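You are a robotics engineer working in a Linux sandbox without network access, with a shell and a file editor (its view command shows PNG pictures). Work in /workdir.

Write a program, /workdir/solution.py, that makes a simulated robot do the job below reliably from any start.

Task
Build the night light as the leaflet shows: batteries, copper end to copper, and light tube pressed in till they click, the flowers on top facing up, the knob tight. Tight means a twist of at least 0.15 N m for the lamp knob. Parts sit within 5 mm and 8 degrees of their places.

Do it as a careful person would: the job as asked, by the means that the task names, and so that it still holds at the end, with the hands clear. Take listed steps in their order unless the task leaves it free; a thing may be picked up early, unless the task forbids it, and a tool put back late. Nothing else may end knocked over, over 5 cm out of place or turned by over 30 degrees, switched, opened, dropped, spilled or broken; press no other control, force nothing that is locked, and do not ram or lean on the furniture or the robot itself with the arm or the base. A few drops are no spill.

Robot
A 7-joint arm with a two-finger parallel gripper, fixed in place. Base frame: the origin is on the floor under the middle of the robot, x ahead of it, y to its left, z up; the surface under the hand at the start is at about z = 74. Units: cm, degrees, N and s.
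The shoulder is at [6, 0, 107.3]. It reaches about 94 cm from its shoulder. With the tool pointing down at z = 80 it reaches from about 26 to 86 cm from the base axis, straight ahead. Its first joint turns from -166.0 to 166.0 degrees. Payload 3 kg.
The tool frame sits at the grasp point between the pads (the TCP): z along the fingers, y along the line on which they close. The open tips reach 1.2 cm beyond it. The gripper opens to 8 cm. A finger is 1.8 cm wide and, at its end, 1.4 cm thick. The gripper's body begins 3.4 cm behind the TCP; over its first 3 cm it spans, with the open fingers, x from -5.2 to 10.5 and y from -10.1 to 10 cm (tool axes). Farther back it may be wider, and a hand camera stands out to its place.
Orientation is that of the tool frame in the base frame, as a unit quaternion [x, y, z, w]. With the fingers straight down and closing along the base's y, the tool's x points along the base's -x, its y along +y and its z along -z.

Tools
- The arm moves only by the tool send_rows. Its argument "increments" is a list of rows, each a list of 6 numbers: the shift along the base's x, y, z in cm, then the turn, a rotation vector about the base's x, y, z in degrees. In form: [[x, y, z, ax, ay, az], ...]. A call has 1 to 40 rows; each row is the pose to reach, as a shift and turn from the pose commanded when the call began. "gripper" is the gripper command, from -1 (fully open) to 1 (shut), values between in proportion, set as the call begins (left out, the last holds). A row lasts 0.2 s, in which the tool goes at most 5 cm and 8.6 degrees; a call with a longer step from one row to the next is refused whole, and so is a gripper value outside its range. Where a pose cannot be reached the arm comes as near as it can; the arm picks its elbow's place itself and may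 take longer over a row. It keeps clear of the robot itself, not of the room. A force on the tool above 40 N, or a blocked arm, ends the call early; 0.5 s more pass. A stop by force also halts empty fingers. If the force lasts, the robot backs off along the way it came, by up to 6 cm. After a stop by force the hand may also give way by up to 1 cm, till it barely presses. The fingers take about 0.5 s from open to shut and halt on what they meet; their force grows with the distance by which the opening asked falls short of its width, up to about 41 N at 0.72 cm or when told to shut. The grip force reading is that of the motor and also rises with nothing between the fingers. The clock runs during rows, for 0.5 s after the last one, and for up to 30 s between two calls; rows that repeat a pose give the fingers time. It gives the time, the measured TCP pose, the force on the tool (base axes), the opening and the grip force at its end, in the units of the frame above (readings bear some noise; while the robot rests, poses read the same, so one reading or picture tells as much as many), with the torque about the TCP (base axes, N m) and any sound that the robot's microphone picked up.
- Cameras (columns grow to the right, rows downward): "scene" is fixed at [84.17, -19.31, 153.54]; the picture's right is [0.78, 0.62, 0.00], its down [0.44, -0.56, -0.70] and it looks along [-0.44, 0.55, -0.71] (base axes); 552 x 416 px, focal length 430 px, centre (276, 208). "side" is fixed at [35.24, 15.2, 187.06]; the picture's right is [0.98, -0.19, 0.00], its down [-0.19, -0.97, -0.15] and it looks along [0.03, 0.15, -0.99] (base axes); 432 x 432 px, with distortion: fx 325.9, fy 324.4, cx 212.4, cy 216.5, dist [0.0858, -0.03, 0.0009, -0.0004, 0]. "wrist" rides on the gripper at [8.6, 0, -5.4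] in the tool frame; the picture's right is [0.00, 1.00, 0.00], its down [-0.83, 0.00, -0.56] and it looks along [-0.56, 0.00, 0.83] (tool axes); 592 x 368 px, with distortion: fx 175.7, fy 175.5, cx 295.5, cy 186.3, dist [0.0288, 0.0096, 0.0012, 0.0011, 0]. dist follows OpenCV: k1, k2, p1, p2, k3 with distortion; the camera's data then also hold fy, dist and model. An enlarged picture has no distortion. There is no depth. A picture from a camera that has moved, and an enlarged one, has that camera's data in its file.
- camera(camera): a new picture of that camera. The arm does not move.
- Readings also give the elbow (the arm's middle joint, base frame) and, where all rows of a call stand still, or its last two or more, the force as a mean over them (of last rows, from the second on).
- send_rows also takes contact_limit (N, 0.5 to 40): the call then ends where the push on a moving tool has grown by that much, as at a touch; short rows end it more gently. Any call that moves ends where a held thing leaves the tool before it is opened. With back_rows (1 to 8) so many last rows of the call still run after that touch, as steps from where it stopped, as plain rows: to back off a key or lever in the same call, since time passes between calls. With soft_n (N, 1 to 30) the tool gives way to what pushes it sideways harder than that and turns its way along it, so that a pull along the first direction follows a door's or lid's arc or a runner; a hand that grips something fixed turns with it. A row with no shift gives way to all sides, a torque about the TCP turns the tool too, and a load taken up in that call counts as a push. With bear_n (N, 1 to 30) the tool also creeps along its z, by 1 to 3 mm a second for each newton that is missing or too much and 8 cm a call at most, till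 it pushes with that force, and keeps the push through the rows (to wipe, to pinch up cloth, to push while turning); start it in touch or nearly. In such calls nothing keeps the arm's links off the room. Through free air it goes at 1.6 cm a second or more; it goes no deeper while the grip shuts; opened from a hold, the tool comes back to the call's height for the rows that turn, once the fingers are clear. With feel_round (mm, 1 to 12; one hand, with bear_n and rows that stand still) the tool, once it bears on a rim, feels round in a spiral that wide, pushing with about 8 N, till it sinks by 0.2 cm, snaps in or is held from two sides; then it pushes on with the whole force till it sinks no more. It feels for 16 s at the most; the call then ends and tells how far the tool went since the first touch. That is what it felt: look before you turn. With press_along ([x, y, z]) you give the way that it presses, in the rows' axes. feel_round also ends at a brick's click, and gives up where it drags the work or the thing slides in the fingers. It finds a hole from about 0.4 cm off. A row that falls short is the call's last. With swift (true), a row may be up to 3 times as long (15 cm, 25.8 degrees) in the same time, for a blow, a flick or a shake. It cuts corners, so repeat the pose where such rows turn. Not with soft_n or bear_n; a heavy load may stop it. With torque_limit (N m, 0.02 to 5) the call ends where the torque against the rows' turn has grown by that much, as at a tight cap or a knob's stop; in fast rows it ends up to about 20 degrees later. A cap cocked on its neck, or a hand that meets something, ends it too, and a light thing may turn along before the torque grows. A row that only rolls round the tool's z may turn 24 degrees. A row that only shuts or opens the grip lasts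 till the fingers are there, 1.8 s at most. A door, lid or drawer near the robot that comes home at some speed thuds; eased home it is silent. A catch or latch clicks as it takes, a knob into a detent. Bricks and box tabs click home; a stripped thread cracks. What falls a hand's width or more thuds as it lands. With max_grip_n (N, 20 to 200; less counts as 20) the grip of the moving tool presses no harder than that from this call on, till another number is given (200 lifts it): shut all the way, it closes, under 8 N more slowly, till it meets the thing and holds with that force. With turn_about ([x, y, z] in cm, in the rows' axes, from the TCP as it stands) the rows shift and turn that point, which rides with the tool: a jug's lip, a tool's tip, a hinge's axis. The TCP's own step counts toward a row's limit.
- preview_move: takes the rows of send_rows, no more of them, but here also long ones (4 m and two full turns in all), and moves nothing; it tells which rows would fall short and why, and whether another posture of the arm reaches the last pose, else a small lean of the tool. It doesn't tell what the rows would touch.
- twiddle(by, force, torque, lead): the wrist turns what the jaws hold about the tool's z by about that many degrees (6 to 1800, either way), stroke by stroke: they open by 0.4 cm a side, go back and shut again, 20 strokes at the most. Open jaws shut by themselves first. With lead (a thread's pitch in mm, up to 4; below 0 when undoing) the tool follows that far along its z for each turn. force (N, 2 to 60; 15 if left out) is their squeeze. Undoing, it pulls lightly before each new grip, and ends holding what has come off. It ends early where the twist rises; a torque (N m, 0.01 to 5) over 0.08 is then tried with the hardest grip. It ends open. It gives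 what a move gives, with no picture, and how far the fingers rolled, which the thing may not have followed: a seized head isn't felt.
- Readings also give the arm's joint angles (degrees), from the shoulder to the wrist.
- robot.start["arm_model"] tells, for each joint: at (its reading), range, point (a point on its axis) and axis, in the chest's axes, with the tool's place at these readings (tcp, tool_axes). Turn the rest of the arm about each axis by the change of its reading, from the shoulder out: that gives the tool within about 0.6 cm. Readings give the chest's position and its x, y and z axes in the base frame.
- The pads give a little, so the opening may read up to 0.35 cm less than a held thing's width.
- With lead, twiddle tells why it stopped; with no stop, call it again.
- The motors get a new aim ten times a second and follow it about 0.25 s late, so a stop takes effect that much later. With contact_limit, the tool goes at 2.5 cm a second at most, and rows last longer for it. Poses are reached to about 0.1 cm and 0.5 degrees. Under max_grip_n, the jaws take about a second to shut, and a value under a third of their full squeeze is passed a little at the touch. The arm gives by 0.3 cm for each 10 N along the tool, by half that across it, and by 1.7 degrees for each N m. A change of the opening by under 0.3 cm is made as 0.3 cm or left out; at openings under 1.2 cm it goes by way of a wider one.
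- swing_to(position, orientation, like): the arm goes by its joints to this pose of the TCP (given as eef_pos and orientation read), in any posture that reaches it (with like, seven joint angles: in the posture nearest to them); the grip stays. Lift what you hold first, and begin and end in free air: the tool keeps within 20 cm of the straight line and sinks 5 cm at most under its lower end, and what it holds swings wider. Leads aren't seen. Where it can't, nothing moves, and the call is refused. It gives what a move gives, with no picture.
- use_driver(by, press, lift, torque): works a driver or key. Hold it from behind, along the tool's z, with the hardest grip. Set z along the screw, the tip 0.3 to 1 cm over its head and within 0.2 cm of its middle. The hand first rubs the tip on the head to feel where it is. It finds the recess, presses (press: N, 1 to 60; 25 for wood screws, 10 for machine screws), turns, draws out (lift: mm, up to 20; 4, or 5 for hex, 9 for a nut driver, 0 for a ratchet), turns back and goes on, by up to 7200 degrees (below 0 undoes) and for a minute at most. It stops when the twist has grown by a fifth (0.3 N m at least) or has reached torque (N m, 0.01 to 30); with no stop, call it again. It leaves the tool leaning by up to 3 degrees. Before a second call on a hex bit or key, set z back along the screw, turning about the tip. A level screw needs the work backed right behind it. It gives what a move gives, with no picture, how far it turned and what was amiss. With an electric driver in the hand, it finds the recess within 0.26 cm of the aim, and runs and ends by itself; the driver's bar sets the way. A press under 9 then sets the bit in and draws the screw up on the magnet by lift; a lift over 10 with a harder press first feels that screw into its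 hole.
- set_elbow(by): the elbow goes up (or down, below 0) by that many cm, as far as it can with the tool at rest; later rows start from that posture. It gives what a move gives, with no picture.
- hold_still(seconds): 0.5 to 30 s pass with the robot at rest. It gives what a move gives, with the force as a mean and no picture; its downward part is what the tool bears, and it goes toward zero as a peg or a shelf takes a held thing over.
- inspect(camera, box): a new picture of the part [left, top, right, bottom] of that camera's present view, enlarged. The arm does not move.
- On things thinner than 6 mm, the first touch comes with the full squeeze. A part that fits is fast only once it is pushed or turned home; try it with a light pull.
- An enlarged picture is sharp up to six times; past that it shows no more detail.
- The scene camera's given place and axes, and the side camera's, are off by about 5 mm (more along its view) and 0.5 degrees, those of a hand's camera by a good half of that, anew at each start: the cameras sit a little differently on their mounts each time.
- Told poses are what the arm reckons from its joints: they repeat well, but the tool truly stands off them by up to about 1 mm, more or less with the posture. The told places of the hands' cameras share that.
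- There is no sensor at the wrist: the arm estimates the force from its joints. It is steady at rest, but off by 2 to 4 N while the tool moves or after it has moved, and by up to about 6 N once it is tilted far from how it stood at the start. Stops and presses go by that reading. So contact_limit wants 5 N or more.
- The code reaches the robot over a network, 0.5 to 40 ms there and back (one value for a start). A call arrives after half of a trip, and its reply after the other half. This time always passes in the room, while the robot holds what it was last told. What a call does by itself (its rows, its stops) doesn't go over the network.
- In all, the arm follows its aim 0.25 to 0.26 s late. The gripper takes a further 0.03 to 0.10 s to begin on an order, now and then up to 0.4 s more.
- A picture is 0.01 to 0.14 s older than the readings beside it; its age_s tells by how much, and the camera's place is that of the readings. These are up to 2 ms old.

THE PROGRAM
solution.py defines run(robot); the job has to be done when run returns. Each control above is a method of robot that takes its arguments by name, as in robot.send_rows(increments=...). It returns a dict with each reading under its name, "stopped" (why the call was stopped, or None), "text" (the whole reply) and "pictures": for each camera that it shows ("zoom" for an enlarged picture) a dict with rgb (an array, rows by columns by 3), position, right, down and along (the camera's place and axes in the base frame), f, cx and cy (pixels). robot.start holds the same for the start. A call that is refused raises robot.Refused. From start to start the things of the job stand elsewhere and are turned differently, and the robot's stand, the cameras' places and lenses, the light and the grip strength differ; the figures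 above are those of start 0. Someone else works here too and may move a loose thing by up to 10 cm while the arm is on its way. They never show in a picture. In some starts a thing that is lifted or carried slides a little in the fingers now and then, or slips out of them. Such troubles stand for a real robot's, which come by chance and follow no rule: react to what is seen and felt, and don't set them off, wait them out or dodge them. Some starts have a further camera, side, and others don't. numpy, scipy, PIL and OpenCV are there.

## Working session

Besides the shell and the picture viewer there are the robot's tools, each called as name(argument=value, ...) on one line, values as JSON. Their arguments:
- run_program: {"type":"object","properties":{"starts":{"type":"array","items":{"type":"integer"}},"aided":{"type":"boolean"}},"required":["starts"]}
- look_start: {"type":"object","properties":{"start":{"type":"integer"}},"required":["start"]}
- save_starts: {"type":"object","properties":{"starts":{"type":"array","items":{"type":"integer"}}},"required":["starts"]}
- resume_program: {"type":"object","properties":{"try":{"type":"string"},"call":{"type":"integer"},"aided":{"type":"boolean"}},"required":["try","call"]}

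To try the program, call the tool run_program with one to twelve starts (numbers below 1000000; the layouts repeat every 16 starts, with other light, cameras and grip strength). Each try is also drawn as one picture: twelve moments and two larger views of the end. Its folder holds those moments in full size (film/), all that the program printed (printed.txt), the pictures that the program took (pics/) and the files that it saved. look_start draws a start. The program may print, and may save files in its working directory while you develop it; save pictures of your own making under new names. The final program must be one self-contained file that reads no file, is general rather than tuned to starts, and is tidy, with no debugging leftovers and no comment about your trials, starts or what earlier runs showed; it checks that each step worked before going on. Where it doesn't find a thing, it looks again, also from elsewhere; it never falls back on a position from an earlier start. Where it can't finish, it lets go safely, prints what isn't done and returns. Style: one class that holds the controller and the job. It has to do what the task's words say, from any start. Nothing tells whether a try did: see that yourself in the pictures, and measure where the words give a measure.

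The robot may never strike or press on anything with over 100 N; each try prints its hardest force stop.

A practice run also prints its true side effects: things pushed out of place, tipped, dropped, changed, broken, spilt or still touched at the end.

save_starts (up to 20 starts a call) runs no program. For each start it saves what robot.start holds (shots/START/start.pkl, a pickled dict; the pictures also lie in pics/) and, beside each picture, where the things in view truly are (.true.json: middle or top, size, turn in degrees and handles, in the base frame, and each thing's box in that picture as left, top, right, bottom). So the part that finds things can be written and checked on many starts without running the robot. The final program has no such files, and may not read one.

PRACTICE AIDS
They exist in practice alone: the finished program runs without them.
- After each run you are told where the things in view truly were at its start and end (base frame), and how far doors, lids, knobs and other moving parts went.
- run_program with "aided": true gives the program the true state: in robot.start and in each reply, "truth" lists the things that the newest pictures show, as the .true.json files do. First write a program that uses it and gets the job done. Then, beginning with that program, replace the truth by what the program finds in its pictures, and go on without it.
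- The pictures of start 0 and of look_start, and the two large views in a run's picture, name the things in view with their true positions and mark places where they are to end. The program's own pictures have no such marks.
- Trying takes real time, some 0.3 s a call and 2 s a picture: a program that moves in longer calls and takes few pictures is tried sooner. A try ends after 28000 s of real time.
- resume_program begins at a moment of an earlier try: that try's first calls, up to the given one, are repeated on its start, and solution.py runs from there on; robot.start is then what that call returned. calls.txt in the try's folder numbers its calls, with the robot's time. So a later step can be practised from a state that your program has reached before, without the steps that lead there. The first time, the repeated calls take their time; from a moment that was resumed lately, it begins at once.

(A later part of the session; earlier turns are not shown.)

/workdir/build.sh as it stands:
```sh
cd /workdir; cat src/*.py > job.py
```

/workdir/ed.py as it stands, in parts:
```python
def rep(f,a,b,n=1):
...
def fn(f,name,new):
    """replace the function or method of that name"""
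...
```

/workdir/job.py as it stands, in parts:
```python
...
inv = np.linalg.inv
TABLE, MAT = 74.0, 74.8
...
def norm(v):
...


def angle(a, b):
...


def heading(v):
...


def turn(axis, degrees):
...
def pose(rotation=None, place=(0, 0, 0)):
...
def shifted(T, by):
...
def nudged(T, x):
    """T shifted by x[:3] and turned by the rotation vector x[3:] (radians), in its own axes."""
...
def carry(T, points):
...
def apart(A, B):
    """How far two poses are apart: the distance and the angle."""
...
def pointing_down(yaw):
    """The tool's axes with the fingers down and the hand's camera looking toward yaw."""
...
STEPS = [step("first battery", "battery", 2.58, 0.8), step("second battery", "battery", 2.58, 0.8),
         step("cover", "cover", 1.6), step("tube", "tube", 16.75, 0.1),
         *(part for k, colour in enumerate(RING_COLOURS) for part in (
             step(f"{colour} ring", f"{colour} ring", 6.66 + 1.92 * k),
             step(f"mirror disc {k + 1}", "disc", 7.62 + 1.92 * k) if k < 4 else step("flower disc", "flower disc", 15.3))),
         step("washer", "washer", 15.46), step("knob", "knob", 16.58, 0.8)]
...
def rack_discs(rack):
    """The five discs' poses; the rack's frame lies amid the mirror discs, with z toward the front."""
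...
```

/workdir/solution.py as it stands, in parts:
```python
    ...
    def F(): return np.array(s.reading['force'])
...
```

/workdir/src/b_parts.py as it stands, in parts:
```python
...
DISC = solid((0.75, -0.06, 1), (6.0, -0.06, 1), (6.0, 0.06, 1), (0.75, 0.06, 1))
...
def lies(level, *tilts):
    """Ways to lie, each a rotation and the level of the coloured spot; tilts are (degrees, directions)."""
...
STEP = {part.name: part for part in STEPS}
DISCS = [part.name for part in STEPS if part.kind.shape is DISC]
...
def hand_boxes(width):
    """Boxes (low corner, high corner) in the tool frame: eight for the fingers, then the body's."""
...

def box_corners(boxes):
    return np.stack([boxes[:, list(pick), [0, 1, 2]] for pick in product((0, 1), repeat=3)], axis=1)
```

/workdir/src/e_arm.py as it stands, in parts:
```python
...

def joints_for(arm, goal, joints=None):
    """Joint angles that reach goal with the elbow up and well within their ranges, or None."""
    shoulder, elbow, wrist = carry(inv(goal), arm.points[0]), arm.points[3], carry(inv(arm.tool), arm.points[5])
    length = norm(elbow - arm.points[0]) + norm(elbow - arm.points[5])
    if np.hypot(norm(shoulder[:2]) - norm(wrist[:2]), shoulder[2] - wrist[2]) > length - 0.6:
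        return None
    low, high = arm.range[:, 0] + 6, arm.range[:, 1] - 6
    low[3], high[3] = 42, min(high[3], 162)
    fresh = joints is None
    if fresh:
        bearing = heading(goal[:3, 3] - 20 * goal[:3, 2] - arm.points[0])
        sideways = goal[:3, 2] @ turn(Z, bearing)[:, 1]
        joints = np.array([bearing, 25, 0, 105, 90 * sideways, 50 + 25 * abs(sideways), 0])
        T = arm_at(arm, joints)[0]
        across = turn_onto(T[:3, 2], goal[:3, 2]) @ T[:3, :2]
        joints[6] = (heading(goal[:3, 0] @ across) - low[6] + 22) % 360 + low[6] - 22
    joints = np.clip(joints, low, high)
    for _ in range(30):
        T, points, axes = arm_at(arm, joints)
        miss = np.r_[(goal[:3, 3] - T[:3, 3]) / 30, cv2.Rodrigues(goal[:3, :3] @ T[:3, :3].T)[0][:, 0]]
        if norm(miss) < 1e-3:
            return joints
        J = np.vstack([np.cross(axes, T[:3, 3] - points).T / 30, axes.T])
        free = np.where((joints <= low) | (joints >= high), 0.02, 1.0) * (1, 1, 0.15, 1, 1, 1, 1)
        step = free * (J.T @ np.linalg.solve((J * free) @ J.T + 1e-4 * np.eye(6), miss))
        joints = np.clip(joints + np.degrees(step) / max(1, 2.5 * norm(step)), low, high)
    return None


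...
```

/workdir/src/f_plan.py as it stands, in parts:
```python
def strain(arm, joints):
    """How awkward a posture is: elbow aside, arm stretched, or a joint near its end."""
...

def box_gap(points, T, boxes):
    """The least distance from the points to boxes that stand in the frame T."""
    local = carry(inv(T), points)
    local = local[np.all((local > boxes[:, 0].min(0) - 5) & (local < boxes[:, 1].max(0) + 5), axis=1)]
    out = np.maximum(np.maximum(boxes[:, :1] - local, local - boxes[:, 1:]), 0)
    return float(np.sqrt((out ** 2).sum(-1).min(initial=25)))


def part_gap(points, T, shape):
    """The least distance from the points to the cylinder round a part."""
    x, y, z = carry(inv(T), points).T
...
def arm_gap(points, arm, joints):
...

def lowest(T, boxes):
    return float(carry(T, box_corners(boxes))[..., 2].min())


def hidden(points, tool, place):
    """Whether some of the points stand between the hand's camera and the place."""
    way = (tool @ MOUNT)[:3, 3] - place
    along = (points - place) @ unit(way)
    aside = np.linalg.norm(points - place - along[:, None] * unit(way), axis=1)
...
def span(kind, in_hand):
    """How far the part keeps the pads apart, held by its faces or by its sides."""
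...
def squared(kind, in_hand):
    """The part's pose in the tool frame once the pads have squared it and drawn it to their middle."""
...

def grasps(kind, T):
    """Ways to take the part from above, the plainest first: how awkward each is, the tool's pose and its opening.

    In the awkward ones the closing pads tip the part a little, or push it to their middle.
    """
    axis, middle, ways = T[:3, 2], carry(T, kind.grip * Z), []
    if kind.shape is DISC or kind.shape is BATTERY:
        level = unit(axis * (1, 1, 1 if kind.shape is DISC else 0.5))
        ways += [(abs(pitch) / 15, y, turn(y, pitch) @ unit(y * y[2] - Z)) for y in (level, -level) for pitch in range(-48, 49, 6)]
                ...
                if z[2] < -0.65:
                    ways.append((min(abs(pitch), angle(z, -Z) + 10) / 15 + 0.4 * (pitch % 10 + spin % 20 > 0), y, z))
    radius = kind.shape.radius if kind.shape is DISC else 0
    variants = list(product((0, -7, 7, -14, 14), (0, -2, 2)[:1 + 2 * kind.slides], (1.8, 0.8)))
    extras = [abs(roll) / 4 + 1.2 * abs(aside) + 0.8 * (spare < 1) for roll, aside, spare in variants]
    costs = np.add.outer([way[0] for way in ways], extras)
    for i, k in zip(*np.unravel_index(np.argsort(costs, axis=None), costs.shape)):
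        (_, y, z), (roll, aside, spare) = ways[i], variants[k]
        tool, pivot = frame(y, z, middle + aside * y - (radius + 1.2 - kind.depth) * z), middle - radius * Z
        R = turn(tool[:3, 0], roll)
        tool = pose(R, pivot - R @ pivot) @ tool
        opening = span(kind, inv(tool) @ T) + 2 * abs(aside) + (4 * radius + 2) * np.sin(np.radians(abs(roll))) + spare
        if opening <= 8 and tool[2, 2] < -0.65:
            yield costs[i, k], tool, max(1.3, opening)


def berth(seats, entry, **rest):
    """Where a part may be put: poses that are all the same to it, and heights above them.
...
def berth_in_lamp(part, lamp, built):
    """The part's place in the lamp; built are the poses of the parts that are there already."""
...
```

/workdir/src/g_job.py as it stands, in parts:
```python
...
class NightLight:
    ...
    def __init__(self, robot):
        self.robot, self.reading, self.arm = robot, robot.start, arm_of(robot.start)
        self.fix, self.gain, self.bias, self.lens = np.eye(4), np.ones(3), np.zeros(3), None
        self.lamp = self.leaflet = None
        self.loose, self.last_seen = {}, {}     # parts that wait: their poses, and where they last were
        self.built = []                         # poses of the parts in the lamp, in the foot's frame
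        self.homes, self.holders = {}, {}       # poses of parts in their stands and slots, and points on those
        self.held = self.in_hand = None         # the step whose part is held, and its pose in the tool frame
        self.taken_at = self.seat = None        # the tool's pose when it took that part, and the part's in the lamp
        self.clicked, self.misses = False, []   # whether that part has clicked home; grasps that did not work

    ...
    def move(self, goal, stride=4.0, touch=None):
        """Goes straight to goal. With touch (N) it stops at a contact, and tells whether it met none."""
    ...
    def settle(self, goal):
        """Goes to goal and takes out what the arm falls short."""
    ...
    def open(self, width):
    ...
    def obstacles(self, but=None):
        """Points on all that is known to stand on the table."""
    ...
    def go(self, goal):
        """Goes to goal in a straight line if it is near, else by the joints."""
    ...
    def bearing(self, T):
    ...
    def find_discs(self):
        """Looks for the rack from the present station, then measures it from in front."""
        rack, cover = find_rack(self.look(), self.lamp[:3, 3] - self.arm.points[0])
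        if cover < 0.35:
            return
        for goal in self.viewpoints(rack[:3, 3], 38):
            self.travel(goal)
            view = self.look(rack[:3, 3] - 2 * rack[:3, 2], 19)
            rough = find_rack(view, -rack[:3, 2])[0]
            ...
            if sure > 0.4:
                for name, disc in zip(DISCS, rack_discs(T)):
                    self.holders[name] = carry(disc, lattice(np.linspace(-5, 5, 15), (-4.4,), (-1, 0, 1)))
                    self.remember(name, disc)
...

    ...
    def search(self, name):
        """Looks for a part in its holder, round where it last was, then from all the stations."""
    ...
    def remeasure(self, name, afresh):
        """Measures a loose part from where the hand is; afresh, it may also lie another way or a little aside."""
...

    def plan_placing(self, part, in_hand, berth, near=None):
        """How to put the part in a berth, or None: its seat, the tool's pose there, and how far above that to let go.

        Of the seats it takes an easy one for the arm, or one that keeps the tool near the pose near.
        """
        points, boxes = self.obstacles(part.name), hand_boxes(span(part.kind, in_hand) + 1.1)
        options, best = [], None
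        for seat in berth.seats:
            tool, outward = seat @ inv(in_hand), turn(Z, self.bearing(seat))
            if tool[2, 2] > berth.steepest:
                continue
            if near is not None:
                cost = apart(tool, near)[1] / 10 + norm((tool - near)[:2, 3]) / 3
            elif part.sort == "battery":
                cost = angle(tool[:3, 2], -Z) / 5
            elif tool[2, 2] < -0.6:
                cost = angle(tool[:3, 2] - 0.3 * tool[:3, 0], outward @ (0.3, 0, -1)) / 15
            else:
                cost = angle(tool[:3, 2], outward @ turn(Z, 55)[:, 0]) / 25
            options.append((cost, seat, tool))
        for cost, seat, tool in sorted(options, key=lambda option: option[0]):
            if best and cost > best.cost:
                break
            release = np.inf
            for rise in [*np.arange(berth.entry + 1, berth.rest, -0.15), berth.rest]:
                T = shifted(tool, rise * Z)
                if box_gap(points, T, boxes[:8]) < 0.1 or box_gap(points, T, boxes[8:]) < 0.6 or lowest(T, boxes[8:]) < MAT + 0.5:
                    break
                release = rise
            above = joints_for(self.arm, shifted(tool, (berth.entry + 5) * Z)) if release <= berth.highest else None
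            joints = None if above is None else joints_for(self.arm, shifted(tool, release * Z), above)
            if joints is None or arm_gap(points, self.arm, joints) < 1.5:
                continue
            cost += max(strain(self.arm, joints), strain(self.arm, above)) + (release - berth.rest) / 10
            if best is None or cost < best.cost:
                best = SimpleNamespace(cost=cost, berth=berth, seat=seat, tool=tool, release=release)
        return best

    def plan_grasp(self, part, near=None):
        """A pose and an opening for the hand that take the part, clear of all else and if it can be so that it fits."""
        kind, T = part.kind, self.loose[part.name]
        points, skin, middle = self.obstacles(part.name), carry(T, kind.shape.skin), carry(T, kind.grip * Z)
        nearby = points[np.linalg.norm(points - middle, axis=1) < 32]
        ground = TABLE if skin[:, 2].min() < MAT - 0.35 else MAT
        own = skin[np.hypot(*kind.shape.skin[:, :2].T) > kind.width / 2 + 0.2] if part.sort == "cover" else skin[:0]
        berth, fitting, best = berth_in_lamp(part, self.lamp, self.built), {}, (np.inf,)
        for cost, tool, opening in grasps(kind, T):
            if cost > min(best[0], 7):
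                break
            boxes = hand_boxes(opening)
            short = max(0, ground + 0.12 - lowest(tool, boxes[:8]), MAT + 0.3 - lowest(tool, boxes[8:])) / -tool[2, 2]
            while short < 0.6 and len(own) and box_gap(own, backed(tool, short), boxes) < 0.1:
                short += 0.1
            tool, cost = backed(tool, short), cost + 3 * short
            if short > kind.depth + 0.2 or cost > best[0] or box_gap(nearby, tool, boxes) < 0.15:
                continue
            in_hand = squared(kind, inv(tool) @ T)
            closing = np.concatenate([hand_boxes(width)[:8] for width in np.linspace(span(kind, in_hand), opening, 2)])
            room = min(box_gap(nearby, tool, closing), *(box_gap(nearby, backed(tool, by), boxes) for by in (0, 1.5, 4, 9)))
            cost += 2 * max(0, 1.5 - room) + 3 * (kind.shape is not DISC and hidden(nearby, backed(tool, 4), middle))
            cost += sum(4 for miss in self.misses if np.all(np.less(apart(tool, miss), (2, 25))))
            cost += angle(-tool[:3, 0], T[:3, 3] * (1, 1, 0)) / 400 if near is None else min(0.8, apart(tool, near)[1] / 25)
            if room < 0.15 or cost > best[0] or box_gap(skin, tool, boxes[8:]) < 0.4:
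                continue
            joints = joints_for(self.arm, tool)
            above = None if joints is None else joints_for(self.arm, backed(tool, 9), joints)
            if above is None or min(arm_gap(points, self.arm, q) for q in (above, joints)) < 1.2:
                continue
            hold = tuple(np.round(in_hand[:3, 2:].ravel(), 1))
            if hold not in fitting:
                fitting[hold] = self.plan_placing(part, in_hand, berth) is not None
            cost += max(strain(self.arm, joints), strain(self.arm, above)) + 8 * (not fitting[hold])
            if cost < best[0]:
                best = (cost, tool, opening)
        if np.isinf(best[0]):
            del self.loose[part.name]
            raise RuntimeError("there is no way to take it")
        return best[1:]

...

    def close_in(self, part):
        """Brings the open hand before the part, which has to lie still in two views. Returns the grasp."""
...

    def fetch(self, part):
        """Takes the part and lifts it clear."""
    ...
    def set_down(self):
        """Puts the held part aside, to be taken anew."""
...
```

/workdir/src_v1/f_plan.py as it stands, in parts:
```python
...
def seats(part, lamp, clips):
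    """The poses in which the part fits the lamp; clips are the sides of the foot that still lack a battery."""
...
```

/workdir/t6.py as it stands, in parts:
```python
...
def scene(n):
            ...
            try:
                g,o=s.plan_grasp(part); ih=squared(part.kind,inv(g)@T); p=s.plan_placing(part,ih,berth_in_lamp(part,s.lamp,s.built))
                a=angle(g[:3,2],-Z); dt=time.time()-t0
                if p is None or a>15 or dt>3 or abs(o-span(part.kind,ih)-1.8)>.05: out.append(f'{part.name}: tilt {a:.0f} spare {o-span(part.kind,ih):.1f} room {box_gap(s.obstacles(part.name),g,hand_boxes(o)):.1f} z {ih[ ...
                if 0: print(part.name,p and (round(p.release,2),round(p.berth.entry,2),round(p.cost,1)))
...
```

View /workdir/a.png

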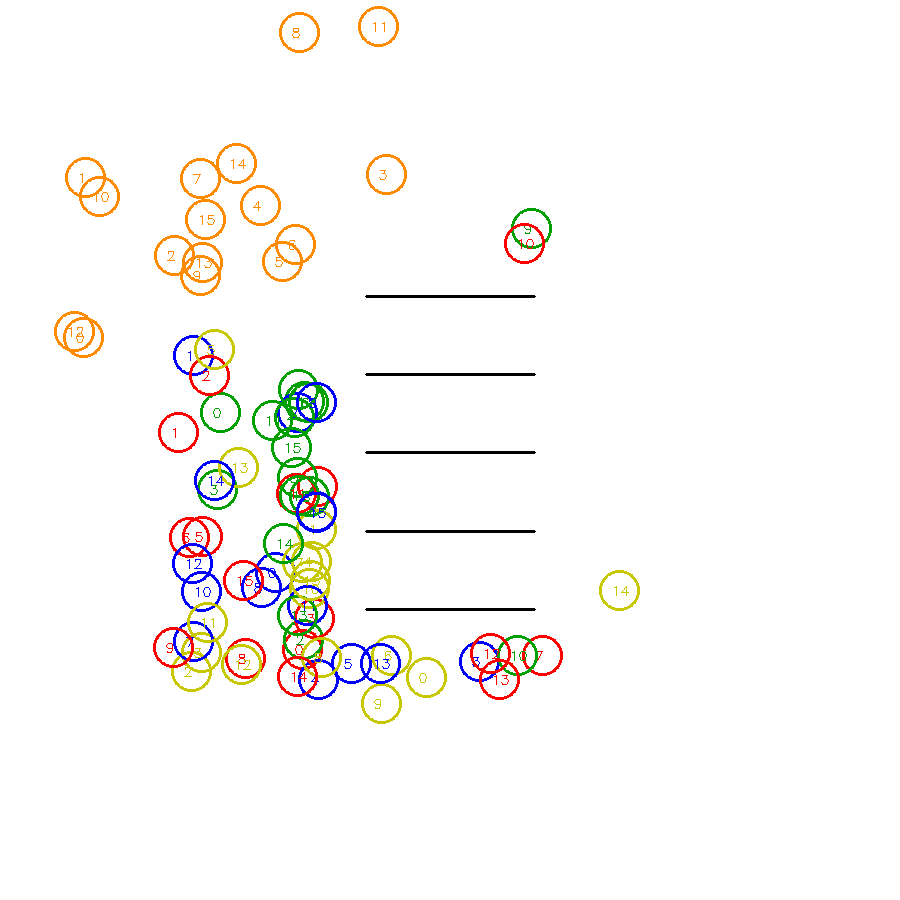

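```bash
cd /workdir; python3 - <<'E'
from ed import *
fn('f_plan.py','box_gap','''
def box_gap(points, T, boxes):
    """The least distance (5 at most) from the points to boxes that stand in the frame T; below 0 within them."""
    local = (points - T[:3, 3]) @ T[:3, :3]
    local = local[np.all((local > boxes[:, 0].min(0) - 5) & (local < boxes[:, 1].max(0) + 5), axis=1)]
    out = np.maximum(boxes[:, :1] - local, local - boxes[:, 1:])
    clear = np.maximum(out, 0)
    gap = np.sqrt(np.einsum("ijk,ijk->ij", clear, clear).min(initial=25))
    return float(gap if gap > 0 else out.max(-1).min())
''')
fn('f_plan.py','lowest','''
def lowest(T, boxes):
    return float(T[2, 3] + (boxes * T[2, :3]).min(1).sum(1).min())


def within(points, place, distance):
    return points[np.linalg.norm(points - place, axis=1) < distance]
''')
fn('b_parts.py','box_corners','')
fn('g_job.py','plan_placing','''
    def plan_placing(self, part, in_hand, berth, near=None):
        """How to put the part in a berth, or None: its seat, the tool's pose there, and how far above that to let go.

        Of the seats it takes an easy one for the arm, or one that keeps the tool near the pose near.
        """
        def fits(T):
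            return (lowest(T, boxes[8:]) > MAT + 0.5 and box_gap(within(nearby, T[:3, 3], 9), T, boxes[:8]) > 0.1
                    and box_gap(nearby, T, boxes[8:]) > 0.6)

        points, boxes = self.obstacles(part.name), hand_boxes(span(part.kind, in_hand) + 1.1)
        nearby, outward = within(points, berth.seats[0][:3, 3], 32), turn(Z, self.bearing(berth.seats[0]))
        options, best = [], None
        for seat, tool in zip(berth.seats, np.array(berth.seats) @ inv(in_hand)):
            if tool[2, 2] > berth.steepest:
                continue
            if near is not None:
                cost = apart(tool, near)[1] / 10 + norm((tool - near)[:2, 3]) / 3
            elif part.sort == "battery":
                cost = angle(tool[:3, 2], -Z) / 5
            elif tool[2, 2] < -0.6:
                cost = angle(tool[:3, 2] - 0.3 * tool[:3, 0], outward @ (0.3, 0, -1)) / 15
            else:
                cost = angle(tool[:3, 2], outward @ turn(Z, 55)[:, 0]) / 25
            options.append((cost, seat, tool))
        for cost, seat, tool in sorted(options, key=lambda option: option[0]):
            if best and cost > best.cost:
                break
            if not all(fits(shifted(tool, rise * Z)) for rise in (berth.highest, berth.entry + 1)):
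                continue
            above, release = joints_for(self.arm, shifted(tool, (berth.entry + 5) * Z)), berth.highest
            while above is not None and release > berth.rest and fits(shifted(tool, (release - 0.15) * Z)):
                release = max(berth.rest, release - 0.15)
            joints = None if above is None else joints_for(self.arm, shifted(tool, release * Z), above)
            if joints is None or arm_gap(points, self.arm, joints) < 1.5:
                continue
            cost += max(strain(self.arm, joints), strain(self.arm, above)) + (release - berth.rest) / 10
            if best is None or cost < best.cost:
                best = SimpleNamespace(cost=cost, berth=berth, seat=seat, tool=tool, release=release)
        return best
''')
fn('g_job.py','plan_grasp','''
    def plan_grasp(self, part, near=None):
        """The best way to take the part, or None: the tool's pose and its opening, with the most room round them.

        It prefers one in which the part can go straight to its place, and one that keeps the tool near the pose near.
        """
        def rated(awkward, tool, opening):
            boxes = hand_boxes(opening)
            short = max(0, ground + 0.12 - lowest(tool, boxes[:8]), MAT + 0.3 - lowest(tool, boxes[8:])) / -tool[2, 2]
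            while short < 0.6 and len(shoulder) and box_gap(shoulder, backed(tool, short), boxes) < 0.1:
                short += 0.1
            tool = backed(tool, short)
            short = carry(inv(tool), middle)[2] - grip_depth(kind)
            cost = awkward + 3 * max(0, short) + sum(4 for miss in self.misses if np.all(np.less(apart(tool, miss), (2, 25))))
            cost += angle(-tool[:3, 0], middle * (1, 1, 0)) / 400 if near is None else min(0.8, apart(tool, near)[1] / 25)
            if short > kind.depth + 0.2 or cost > best.cost or not in_reach(self.arm, tool):
                return best
            in_hand, room = squared(kind, inv(tool) @ T), 5
            shut = hand_boxes(span(kind, in_hand))
            for stop, hand in chain(((backed(tool, by), boxes) for by in (0, 1.5, 4, 9)), ((shifted(tool, by * Z), shut) for by in (0, 4))):
                room = min(room, box_gap(nearby, stop, hand))
                crowding = 2 * max(0, 1.5 - room) + 8 * max(0, 0.3 - room)
                if room < -0.6 or cost + crowding > best.cost:
                    return best
            cost += crowding + 3 * (kind.shape is not DISC and hidden(nearby, backed(tool, 4), middle))
            joints = joints_for(self.arm, tool) if cost < best.cost and box_gap(skin, tool, boxes[8:]) > 0.4 else None
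            above = None if joints is None else joints_for(self.arm, backed(tool, 9), joints)
            if above is None or min(arm_gap(points, self.arm, q) for q in (above, joints)) < 1.2:
                return best
            hold = tuple(np.round(in_hand[:3, 2:].ravel(), 1))
            if hold not in fitting:
                fitting[hold] = self.plan_placing(part, in_hand, place) is not None
            cost += max(strain(self.arm, joints), strain(self.arm, above)) + 4.5 * (not fitting[hold])
            return SimpleNamespace(cost=cost, awkward=awkward, tool=tool, opening=opening, room=room) if cost < best.cost else best

        kind, T = part.kind, self.loose[part.name]
        points, skin, middle = self.obstacles(part.name), carry(T, kind.shape.skin), carry(T, kind.grip * Z)
        nearby, ground = within(points, middle, 30), TABLE if skin[:, 2].min() < MAT - 0.35 else MAT
        shoulder = skin[(np.hypot(*kind.shape.skin[:, :2].T) > kind.width / 2 + 0.2) & (part.sort == "cover")]
        place, fitting, best = berth_in_lamp(part, self.lamp, self.built), {}, SimpleNamespace(cost=np.inf, room=-1)
        for way in grasps(kind, T):
            if way[0] > min(best.cost, 7):
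                break
            best = rated(*way)
        if -1 < best.room < 1 and kind.shape is not DISC:
            rough = best
            for jitter in JITTERS:
                best = rated(rough.awkward, nudged(rough.tool, jitter), rough.opening)
        return best if best.room > 0.1 else None
''')
rep('f_plan.py','''def grasps(kind, T):''','''def grip_depth(kind):
    """How far beyond the TCP the gripped point of the part's axis lies."""
    return (kind.shape.radius if kind.shape is DISC else 0) + 1.2 - kind.depth


JITTERS = np.random.default_rng(0).uniform((-0.25, -0.15, -0.3, -0.05, -0.05, -0.09), (0.25, 0.15, 0, 0.05, 0.05, 0.09), (300, 6))


def grasps(kind, T):''')
rep('f_plan.py','(radius + 1.2 - kind.depth) * z)','grip_depth(kind) * z)')
rep('e_arm.py','''    shoulder, elbow, wrist = carry(inv(goal), arm.points[0]), arm.points[3], carry(inv(arm.tool), arm.points[5])
    length = norm(elbow - arm.points[0]) + norm(elbow - arm.points[5])
    if np.hypot(norm(shoulder[:2]) - norm(wrist[:2]), shoulder[2] - wrist[2]) > length - 0.6:
        return None
''','''    if not in_reach(arm, goal):
        return None
''')
rep('e_arm.py','''def joints_for(''','''def in_reach(arm, goal):
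    """Whether the arm is long enough for the tool to have this pose."""
    shoulder, elbow, wrist = carry(inv(goal), arm.points[0]), arm.points[3], carry(inv(arm.tool), arm.points[5])
    length = norm(elbow - arm.points[0]) + norm(elbow - arm.points[5])
    return np.hypot(norm(shoulder[:2]) - norm(wrist[:2]), shoulder[2] - wrist[2]) < length - 0.6


def joints_for(''')
fn('g_job.py','close_in','''
    def make_room(self, part):
        """Moves the discs that still wait to the rack's empty front slots, if they stand near the part."""
        waiting = [name for name in DISCS if name in self.loose]
        place = self.loose.pop(part.name)
        if part.kind.shape is DISC or not any(apart(self.loose[name], place)[0] < 22 for name in waiting):
            raise RuntimeError("there is no way to take it")
        for name, slot in zip(waiting, self.slots):
            if apart(self.homes[name], slot)[0] > 3:
                self.loose[part.name] = place
                self.fetch(STEP[name])
                self.homes[name] = slot
                self.set_down()

    def close_in(self, part):
        """Brings the open hand before the part, which has to lie still in two views. Returns the grasp."""
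        name, near = part.name, None
        for _ in range(8):
            if name not in self.loose:
                self.search(name)
            rough = self.plan_grasp(part, near)
            if rough is None:
                self.make_room(part)
                continue
            self.open(rough.opening)
            if part.kind.shape is DISC:
                self.go(shifted(backed(rough.tool, 6), 9 * self.loose[name][:3, 2]))
            else:
                self.go(backed(rough.tool, 9))
            near = rough.tool
            grasp = self.remeasure(name, True) and self.plan_grasp(part, near)
            if not grasp or np.any(np.greater(apart(grasp.tool, near), (2.5, 20))):
                continue
            if grasp.opening != rough.opening:
                self.open(grasp.opening)
            before, hover = self.loose[name], backed(grasp.tool, max(3.5, part.kind.depth + 1.5))
            self.move(backed(grasp.tool, 6 if part.kind.shape is DISC else 8.5))
            if grasp.room < 1 and not self.move(hover, 0.5, touch=6):
                self.misses.append(grasp.tool)
            else:
                self.settle(hover)
                if self.remeasure(name, False) and apart(self.loose[name], before)[0] < 0.5:
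                    return shifted(grasp.tool, carry(self.loose[name], part.kind.grip * Z) - carry(before, part.kind.grip * Z))
            self.move(backed(grasp.tool, 9))
        raise RuntimeError("the hand does not get to where it can take it")
''')
rep('g_job.py','''                for name, disc in zip(DISCS, rack_discs(T)):''','''                self.slots = rack_discs(T)
                for name, disc in zip(DISCS, self.slots):''')
rep('g_job.py','self.lamp = self.leaflet = None','self.lamp = self.leaflet = self.slots = None')
s=open('t6.py').read().replace("g,o=s.plan_grasp(part);","G=s.plan_grasp(part)\n                if G is None: raise RuntimeError\n                g,o=G.tool,G.opening;").replace("room {box_gap(s.obstacles(part.name),g,hand_boxes(o)):.1f}","room {G.room:.2f}")
open('t6.py','w').write(s)
E
sh build.sh; export OMP_NUM_THREADS=1 OPENBLAS_NUM_THREADS=1; (python3 t6.py 0 1 2 3 4 5 6 7 > o1.txt 2>&1 &  python3 t6.py 8 9 10 11 12 13 14 15 > o2.txt 2>&1; wait); cat o1.txt o2.txt
```

```text
0 first battery: tilt 0 spare 0.8 room 1.17 z 1.0  1s
1 orange ring: tilt 40 spare 1.8 room 1.12 z 0.9  14s | flower disc: tilt 24 spare 1.8 room 5.00 z 5.1  1s
2 cover: tilt 20 spare 1.8 room 4.52 z 4.0  4s
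3 second battery: tilt 13 spare 2.0 room 1.15 z 1.3  6s | red ring: tilt 6 spare 1.8 room 0.72 z 0.7  18s | orange ring: tilt 10 spare 1.8 room 1.40 z 0.6  4s
4 red ring: tilt 4 spare 0.8 room 0.46 z 0.6  20s
5 cover: tilt 20 spare 1.8 room 5.00 z 4.0  6s
6 green ring: tilt 10 spare 1.8 room 1.17 z 0.6  4s
7 red ring: tilt 30 spare 1.8 room 1.35 z 0.8  11s
8 cover: tilt 20 spare 1.8 room 5.00 z 4.0  12s | orange ring: tilt 20 spare 1.8 room 5.00 z 0.7  4s
9 second battery: tilt 24 spare 1.8 room 1.52 z 1.0  0s | cover: tilt 20 spare 1.8 room 1.67 z 4.0  3s | orange ring: tilt 10 spare 1.8 room 1.57 z 0.6  3s | green ring: FAIL
10 cover: tilt 10 spare 1.8 room 5.00 z 4.0  3s | red ring: FAIL
11 second battery: tilt 22 spare 1.8 room 1.58 z 1.1  5s | red ring: tilt 2 spare 0.8 room 0.75 z 0.6  11s | orange ring: tilt 35 spare 4.8 room 3.04 z 0.9  10s
12 red ring: tilt 30 spare 1.8 room 1.28 z 1.0  31s | flower disc: tilt 7 spare 5.0 room 5.00 z 5.1  1s
13 first battery: tilt 15 spare 1.0 room 0.59 z 1.4  11s | red ring: tilt 20 spare 1.8 room 1.42 z 0.7  5s
14 
15 first battery: tilt 18 spare 1.8 room 1.66 z 1.0  1s
```

```bash
cd /workdir; python3 - <<'E'
from ed import *
rep('g_job.py','''            short = carry(inv(tool), middle)[2] - grip_depth(kind)
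            cost = awkward + 3 * max(0, short) +''','''            in_hand, room = squared(kind, inv(tool) @ T), 5
            askew = np.sin(np.radians(angle(tool[:3, :3] @ in_hand[:3, 2], T[:3, 2])))
            shallow = (carry(inv(tool), middle)[2] - grip_depth(kind) + askew * span(kind, in_hand) / 2) / (kind.depth + 0.2)
            cost = awkward + 2.5 * max(0, shallow) +''')
rep('g_job.py','if short > kind.depth + 0.2 or cost','if shallow > 1 or cost')
rep('g_job.py','''            in_hand, room = squared(kind, inv(tool) @ T), 5
            shut =''','''            shut =''')
E
sh build.sh; export OMP_NUM_THREADS=1 OPENBLAS_NUM_THREADS=1; cat > t8.py <<'E'
from t6 import *
s=scene(10); name='red ring'; k=STEPS.index(STEP[name])
for p in STEPS[:k]:
    s.loose.pop(p.name,None); s.built.append(inv(s.lamp)@berth_in_lamp(p,s.lamp,s.built).seats[0])
T=s.loose[name]; pts=within(s.obstacles(name),T[:3,3],30); F=s.loose['flower disc']; print('rack',heading(-F[:3,2]),'bearing',s.bearing(T))
res=[]
rng=np.random.default_rng(0)
for i in range(30000):
    yaw=heading(-F[:3,2])+rng.choice([0,180])+rng.uniform(-25,25); pitch=rng.uniform(-15,15); roll=rng.uniform(-20,20); a=rng.choice([-2.2,2.2]); sh=rng.uniform(0,.5)
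    R=pointing_down(yaw)@turn(Y,pitch)@turn(X,roll); g=pose(R,T[:3,3]+R@[0,a,-.6-sh]); b=hand_boxes(8)
    if not in_reach(s.arm,g) or lowest(g,b[:8])<74.12: continue
    r=box_gap(pts,g,b)
    if r>0: res.append((r,yaw,pitch,roll,a,sh,lowest(g,b[:8]),g))
res.sort(key=lambda r:-r[0])
for r in res[:12]:
    g=r[-1]; q=joints_for(s.arm,g); print(np.array(r[:-1]),[round(box_gap(pts,backed(g,by),hand_boxes(8)),2) for by in(1.5,4,9)],None if q is None else (q.round(),joints_for(s.arm,backed(g,9),q) is not None,round(arm_gap(pts,s.arm,q),2)))
E
python3 t8.py
```

```text
rack 44.819256815590975 bearing 16.157339864587932
[ 0.28 46.75  0.86  0.47 -2.2   0.49 75.55] [0.38, 0.42, 2.5] (array([ 15.,  74.,   0.,  44.,  -1.,  63., -31.]), True, 1.46)
[ 0.27 48.29  1.86  1.72 -2.2   0.28 75.26] [0.28, 0.35, 2.31] (array([ 15.,  75.,   0.,  42.,  -3.,  64., -32.]), True, 1.37)
[ 0.22 48.57  3.4   4.85 -2.2   0.42 75.2 ] [0.41, 0.56, 2.45] (array([ 16.,  74.,   0.,  44.,  -7.,  63., -29.]), True, 1.34)
[ 0.17 46.59  0.61 -0.14 -2.2   0.01 75.08] [0.36, 0.38, 2.14] (array([ 15.,  75.,   0.,  43.,  -0.,  63., -32.]), True, 1.18)
[ 0.11 44.57 -2.08 -4.51 -2.2   0.43 74.89] [0.11, 0.11, 2.16] (array([ 14.,  74.,  -0.,  44.,   6.,  63., -34.]), True, 1.55)
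[ 0.09 47.95  0.19  0.64 -2.2   0.21 75.27] [0.1, 0.12, 2.07] (array([ 15.,  73.,   0.,  45.,  -1.,  61., -33.]), True, 1.2)
[ 0.06 41.45 -2.   -6.26 -2.2   0.21 74.45] [0.21, 0.28, 2.34] None
[ 0.05 45.09  0.05  0.06 -2.2   0.38 75.47] [0.37, 0.48, 2.4] (array([ 15.,  73.,   0.,  46.,  -0.,  61., -30.]), True, 1.29)
[  0.04 223.29   2.77   6.51   2.2    0.11  74.3 ] [0.04, 0.04, 2.08] None
[ 0.04 47.43 -0.57  1.03 -2.2   0.2  75.23] [0.04, 0.04, 1.93] (array([ 15.,  72.,   0.,  48.,  -1.,  59., -32.]), True, 1.04)
[ 0.04 44.5  -1.21 -1.19 -2.2   0.18 75.1 ] [0.23, 0.29, 2.15] (array([ 14.,  73.,  -0.,  47.,   2.,  60., -31.]), True, 1.11)
[ 0.04 42.45 -1.87 -4.47 -2.2   0.34 74.82] [0.22, 0.27, 2.31] (array([ 14.,  74.,  -0.,  44.,   6.,  62., -31.]), True, 1.45)
```

```bash
cd /workdir; export OMP_NUM_THREADS=1 OPENBLAS_NUM_THREADS=1; cat > t8.py <<'E'
from t6 import *
for n,name,mv in [((9,'green ring',None),(9,'green ring',(2,-4.5))),((10,'red ring',None),(10,'red ring',(0,-3.5)),(10,'red ring',(3,-3.5)))][int(sys.argv[1])]:
    s=scene(n); k=STEPS.index(STEP[name])
    for p in STEPS[:k]:
        s.loose.pop(p.name,None); s.built.append(inv(s.lamp)@berth_in_lamp(p,s.lamp,s.built).seats[0])
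    F=s.loose['flower disc']
    if mv: s.loose[name]=pose(None,carry(F,(mv[0],-5.5,mv[1])))
    T=s.loose[name]; pts=within(s.obstacles(name),T[:3,3],30); b=hand_boxes(8)
    res=[]; rng=np.random.default_rng(0)
    for i in range(40000):
        yaw=rng.uniform(-180,180); pitch=rng.uniform(-48,30); roll=rng.uniform(-25,25); a=rng.choice([-1,1])
        R=pointing_down(yaw)@turn(Y,pitch)@turn(X,roll); tip=np.array([.9*np.clip(-R[2,0]*6,-1,1),a*4.7+.7*np.clip(-R[2,1]*6,-1,1),1.2])
        g=pose(R,T[:3,3]+.9*Z-R@tip)
        if not in_reach(s.arm,g) or lowest(g,b)<75.1: continue
        r=box_gap(pts,g,b)
        if r>-1: res.append((r,yaw,pitch,roll,a,lowest(g,b[:8]),g))
    res.sort(key=lambda r:-r[0]); print(n,name,mv); c=0
    for r in res[:200]:
        g=r[-1]; q=joints_for(s.arm,g)
        if q is not None and arm_gap(pts,s.arm,q)>.8:
            print('  ',np.array(r[:-1]),q.round(),round(arm_gap(pts,s.arm,q),2)); c+=1
            if c>2: break
E
python3 t8.py 0 > o1.txt & python3 t8.py 1; wait; cat o1.txt
```

```text
10 red ring None
   [ 0.92 40.23  9.37 22.46  1.   76.57] [ 18.  72.   1.  45. -27.  66. -12.] 2.57
   [ 0.89 37.76  8.48 20.15  1.   76.56] [ 17.  73.   1.  43. -24.  67. -12.] 2.66
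   [ 0.78 41.79  8.21 20.42  1.   76.56] [ 17.  71.   1.  46. -25.  64. -14.] 2.59
10 red ring (0, -3.5)
   [ 0.4  53.25 19.16 21.04  1.   76.58] [ 23.  73.   1.  43. -30.  72. -23.] 3.34
   [ 0.35 55.45 20.44 22.23  1.   76.58] [ 23.  73.   1.  43. -32.  72. -24.] 3.53
   [ 0.34 36.79 15.91 -1.04 -1.   76.59] [ 24.  71.   0.  45.  -3.  80. -12.] 3.04
10 red ring (3, -3.5)
   [ 0.5  44.49 11.67 18.13  1.   76.58] [ 19.  71.   1.  45. -24.  67. -18.] 2.39
   [ 0.45 44.38  9.96 15.58  1.   76.58] [ 18.  70.   0.  47. -21.  66. -19.] 2.23
   [ 0.41 42.86 11.74 17.73  1.   76.58] [ 19.  72.   1.  44. -23.  69. -17.] 2.42
9 green ring None
9 green ring (2, -4.5)
```

```bash
cd /workdir; ls; wc -l src/*.py; cat solution.py | head -30
```

```text
__pycache__
a.png
b.png
build.sh
cal0.py
cal1.pkl
cal1.py
cal2.pkl
cal2.py
col.py
core.py
data.py
dev.py
dev0.py
dims.py
ed.py
ex.py
fing.py
fits.py
grid.py
job.py
lg.sh
m0.png
m1.png
mont.py
o1.txt
o2.txt
off.py
pics
runs
sh.py
shots
show.py
solution.py
src
src_v1
start0
t1.py
t2.py
t3.py
t4.py
t5.py
t6.py
t7.py
t8.py
t_cal.py
tab.py
  105 src/a_head.py
  147 src/b_parts.py
  223 src/c_vision.py
  127 src/d_find.py
   64 src/e_arm.py
  144 src/f_plan.py
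  767 src/g_job.py
 1577 total
import sys
sys.path.insert(0,'/workdir')
import dev,pickle
from job import *
def script(s):
    part=STEPS[len(s.built)]
    s.fetch(part); near=s.bring(part); entry=s.entry(part)
    seat,release=s.plan_placing(part,s.in_hand,near); print('release',release,'lamp',s.lamp[:3,3])
    def F(): return np.array(s.reading['force'])
    for mode in ('plain','dither','soft'):
        for off in ((0,0,0),(0.2,0,0),(0,-0.2,0),(-.25,.2,0)):
            s.move(shifted(seat@inv(s.in_hand),(entry+1.2)*Z),1.0); s.measure_held()
            near=shifted(seat@inv(s.in_hand),np.array(off)); s.settle(shifted(near,(entry+.35)*Z)); F0=F(); tr=[]
            def note(): tr.append(f'{(s.tool-near)[2,3]-entry:.2f} {np.round(F()-F0).astype(int)} w{s.reading["width"]}')
            if mode=='plain': s.move(shifted(near,(entry-1.5)*Z),0.2,touch=12); note()
            elif mode=='soft':
                s.call('send_rows',increments=[[0,0,-.2*k,0,0,0] for k in range(1,10)],contact_limit=12,soft_n=2); note(); tr.append(str(np.round((s.tool-near)[:2,3],2))+str(round(apart(s.tool,near)[1],1)))
            else:
                for k in range(4):
                    rows=np.c_[np.vstack([circle(.15,0,6),[0,0,0]])[:,:2],-np.linspace(.05,.35,7),np.zeros((7,3))]
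                    s.call('send_rows',increments=rows.tolist()); note()
                    if F()[2]-F0[2]>8: break
            if (s.tool-near)[2,3]<entry-.8: s.move(shifted(s.tool,-2*Z),.3,touch=8); note()
            print(mode,off,' | '.join(tr))
            s.move(shifted(s.tool,(entry+1.2-(s.tool-near)[2,3])*Z),.5)
def run(robot):
    import os
    n={'022':174,'023':388}[os.getcwd().split('/')[-1][:3]]
    dev.main(robot,('021_start5',n),script=script)
```

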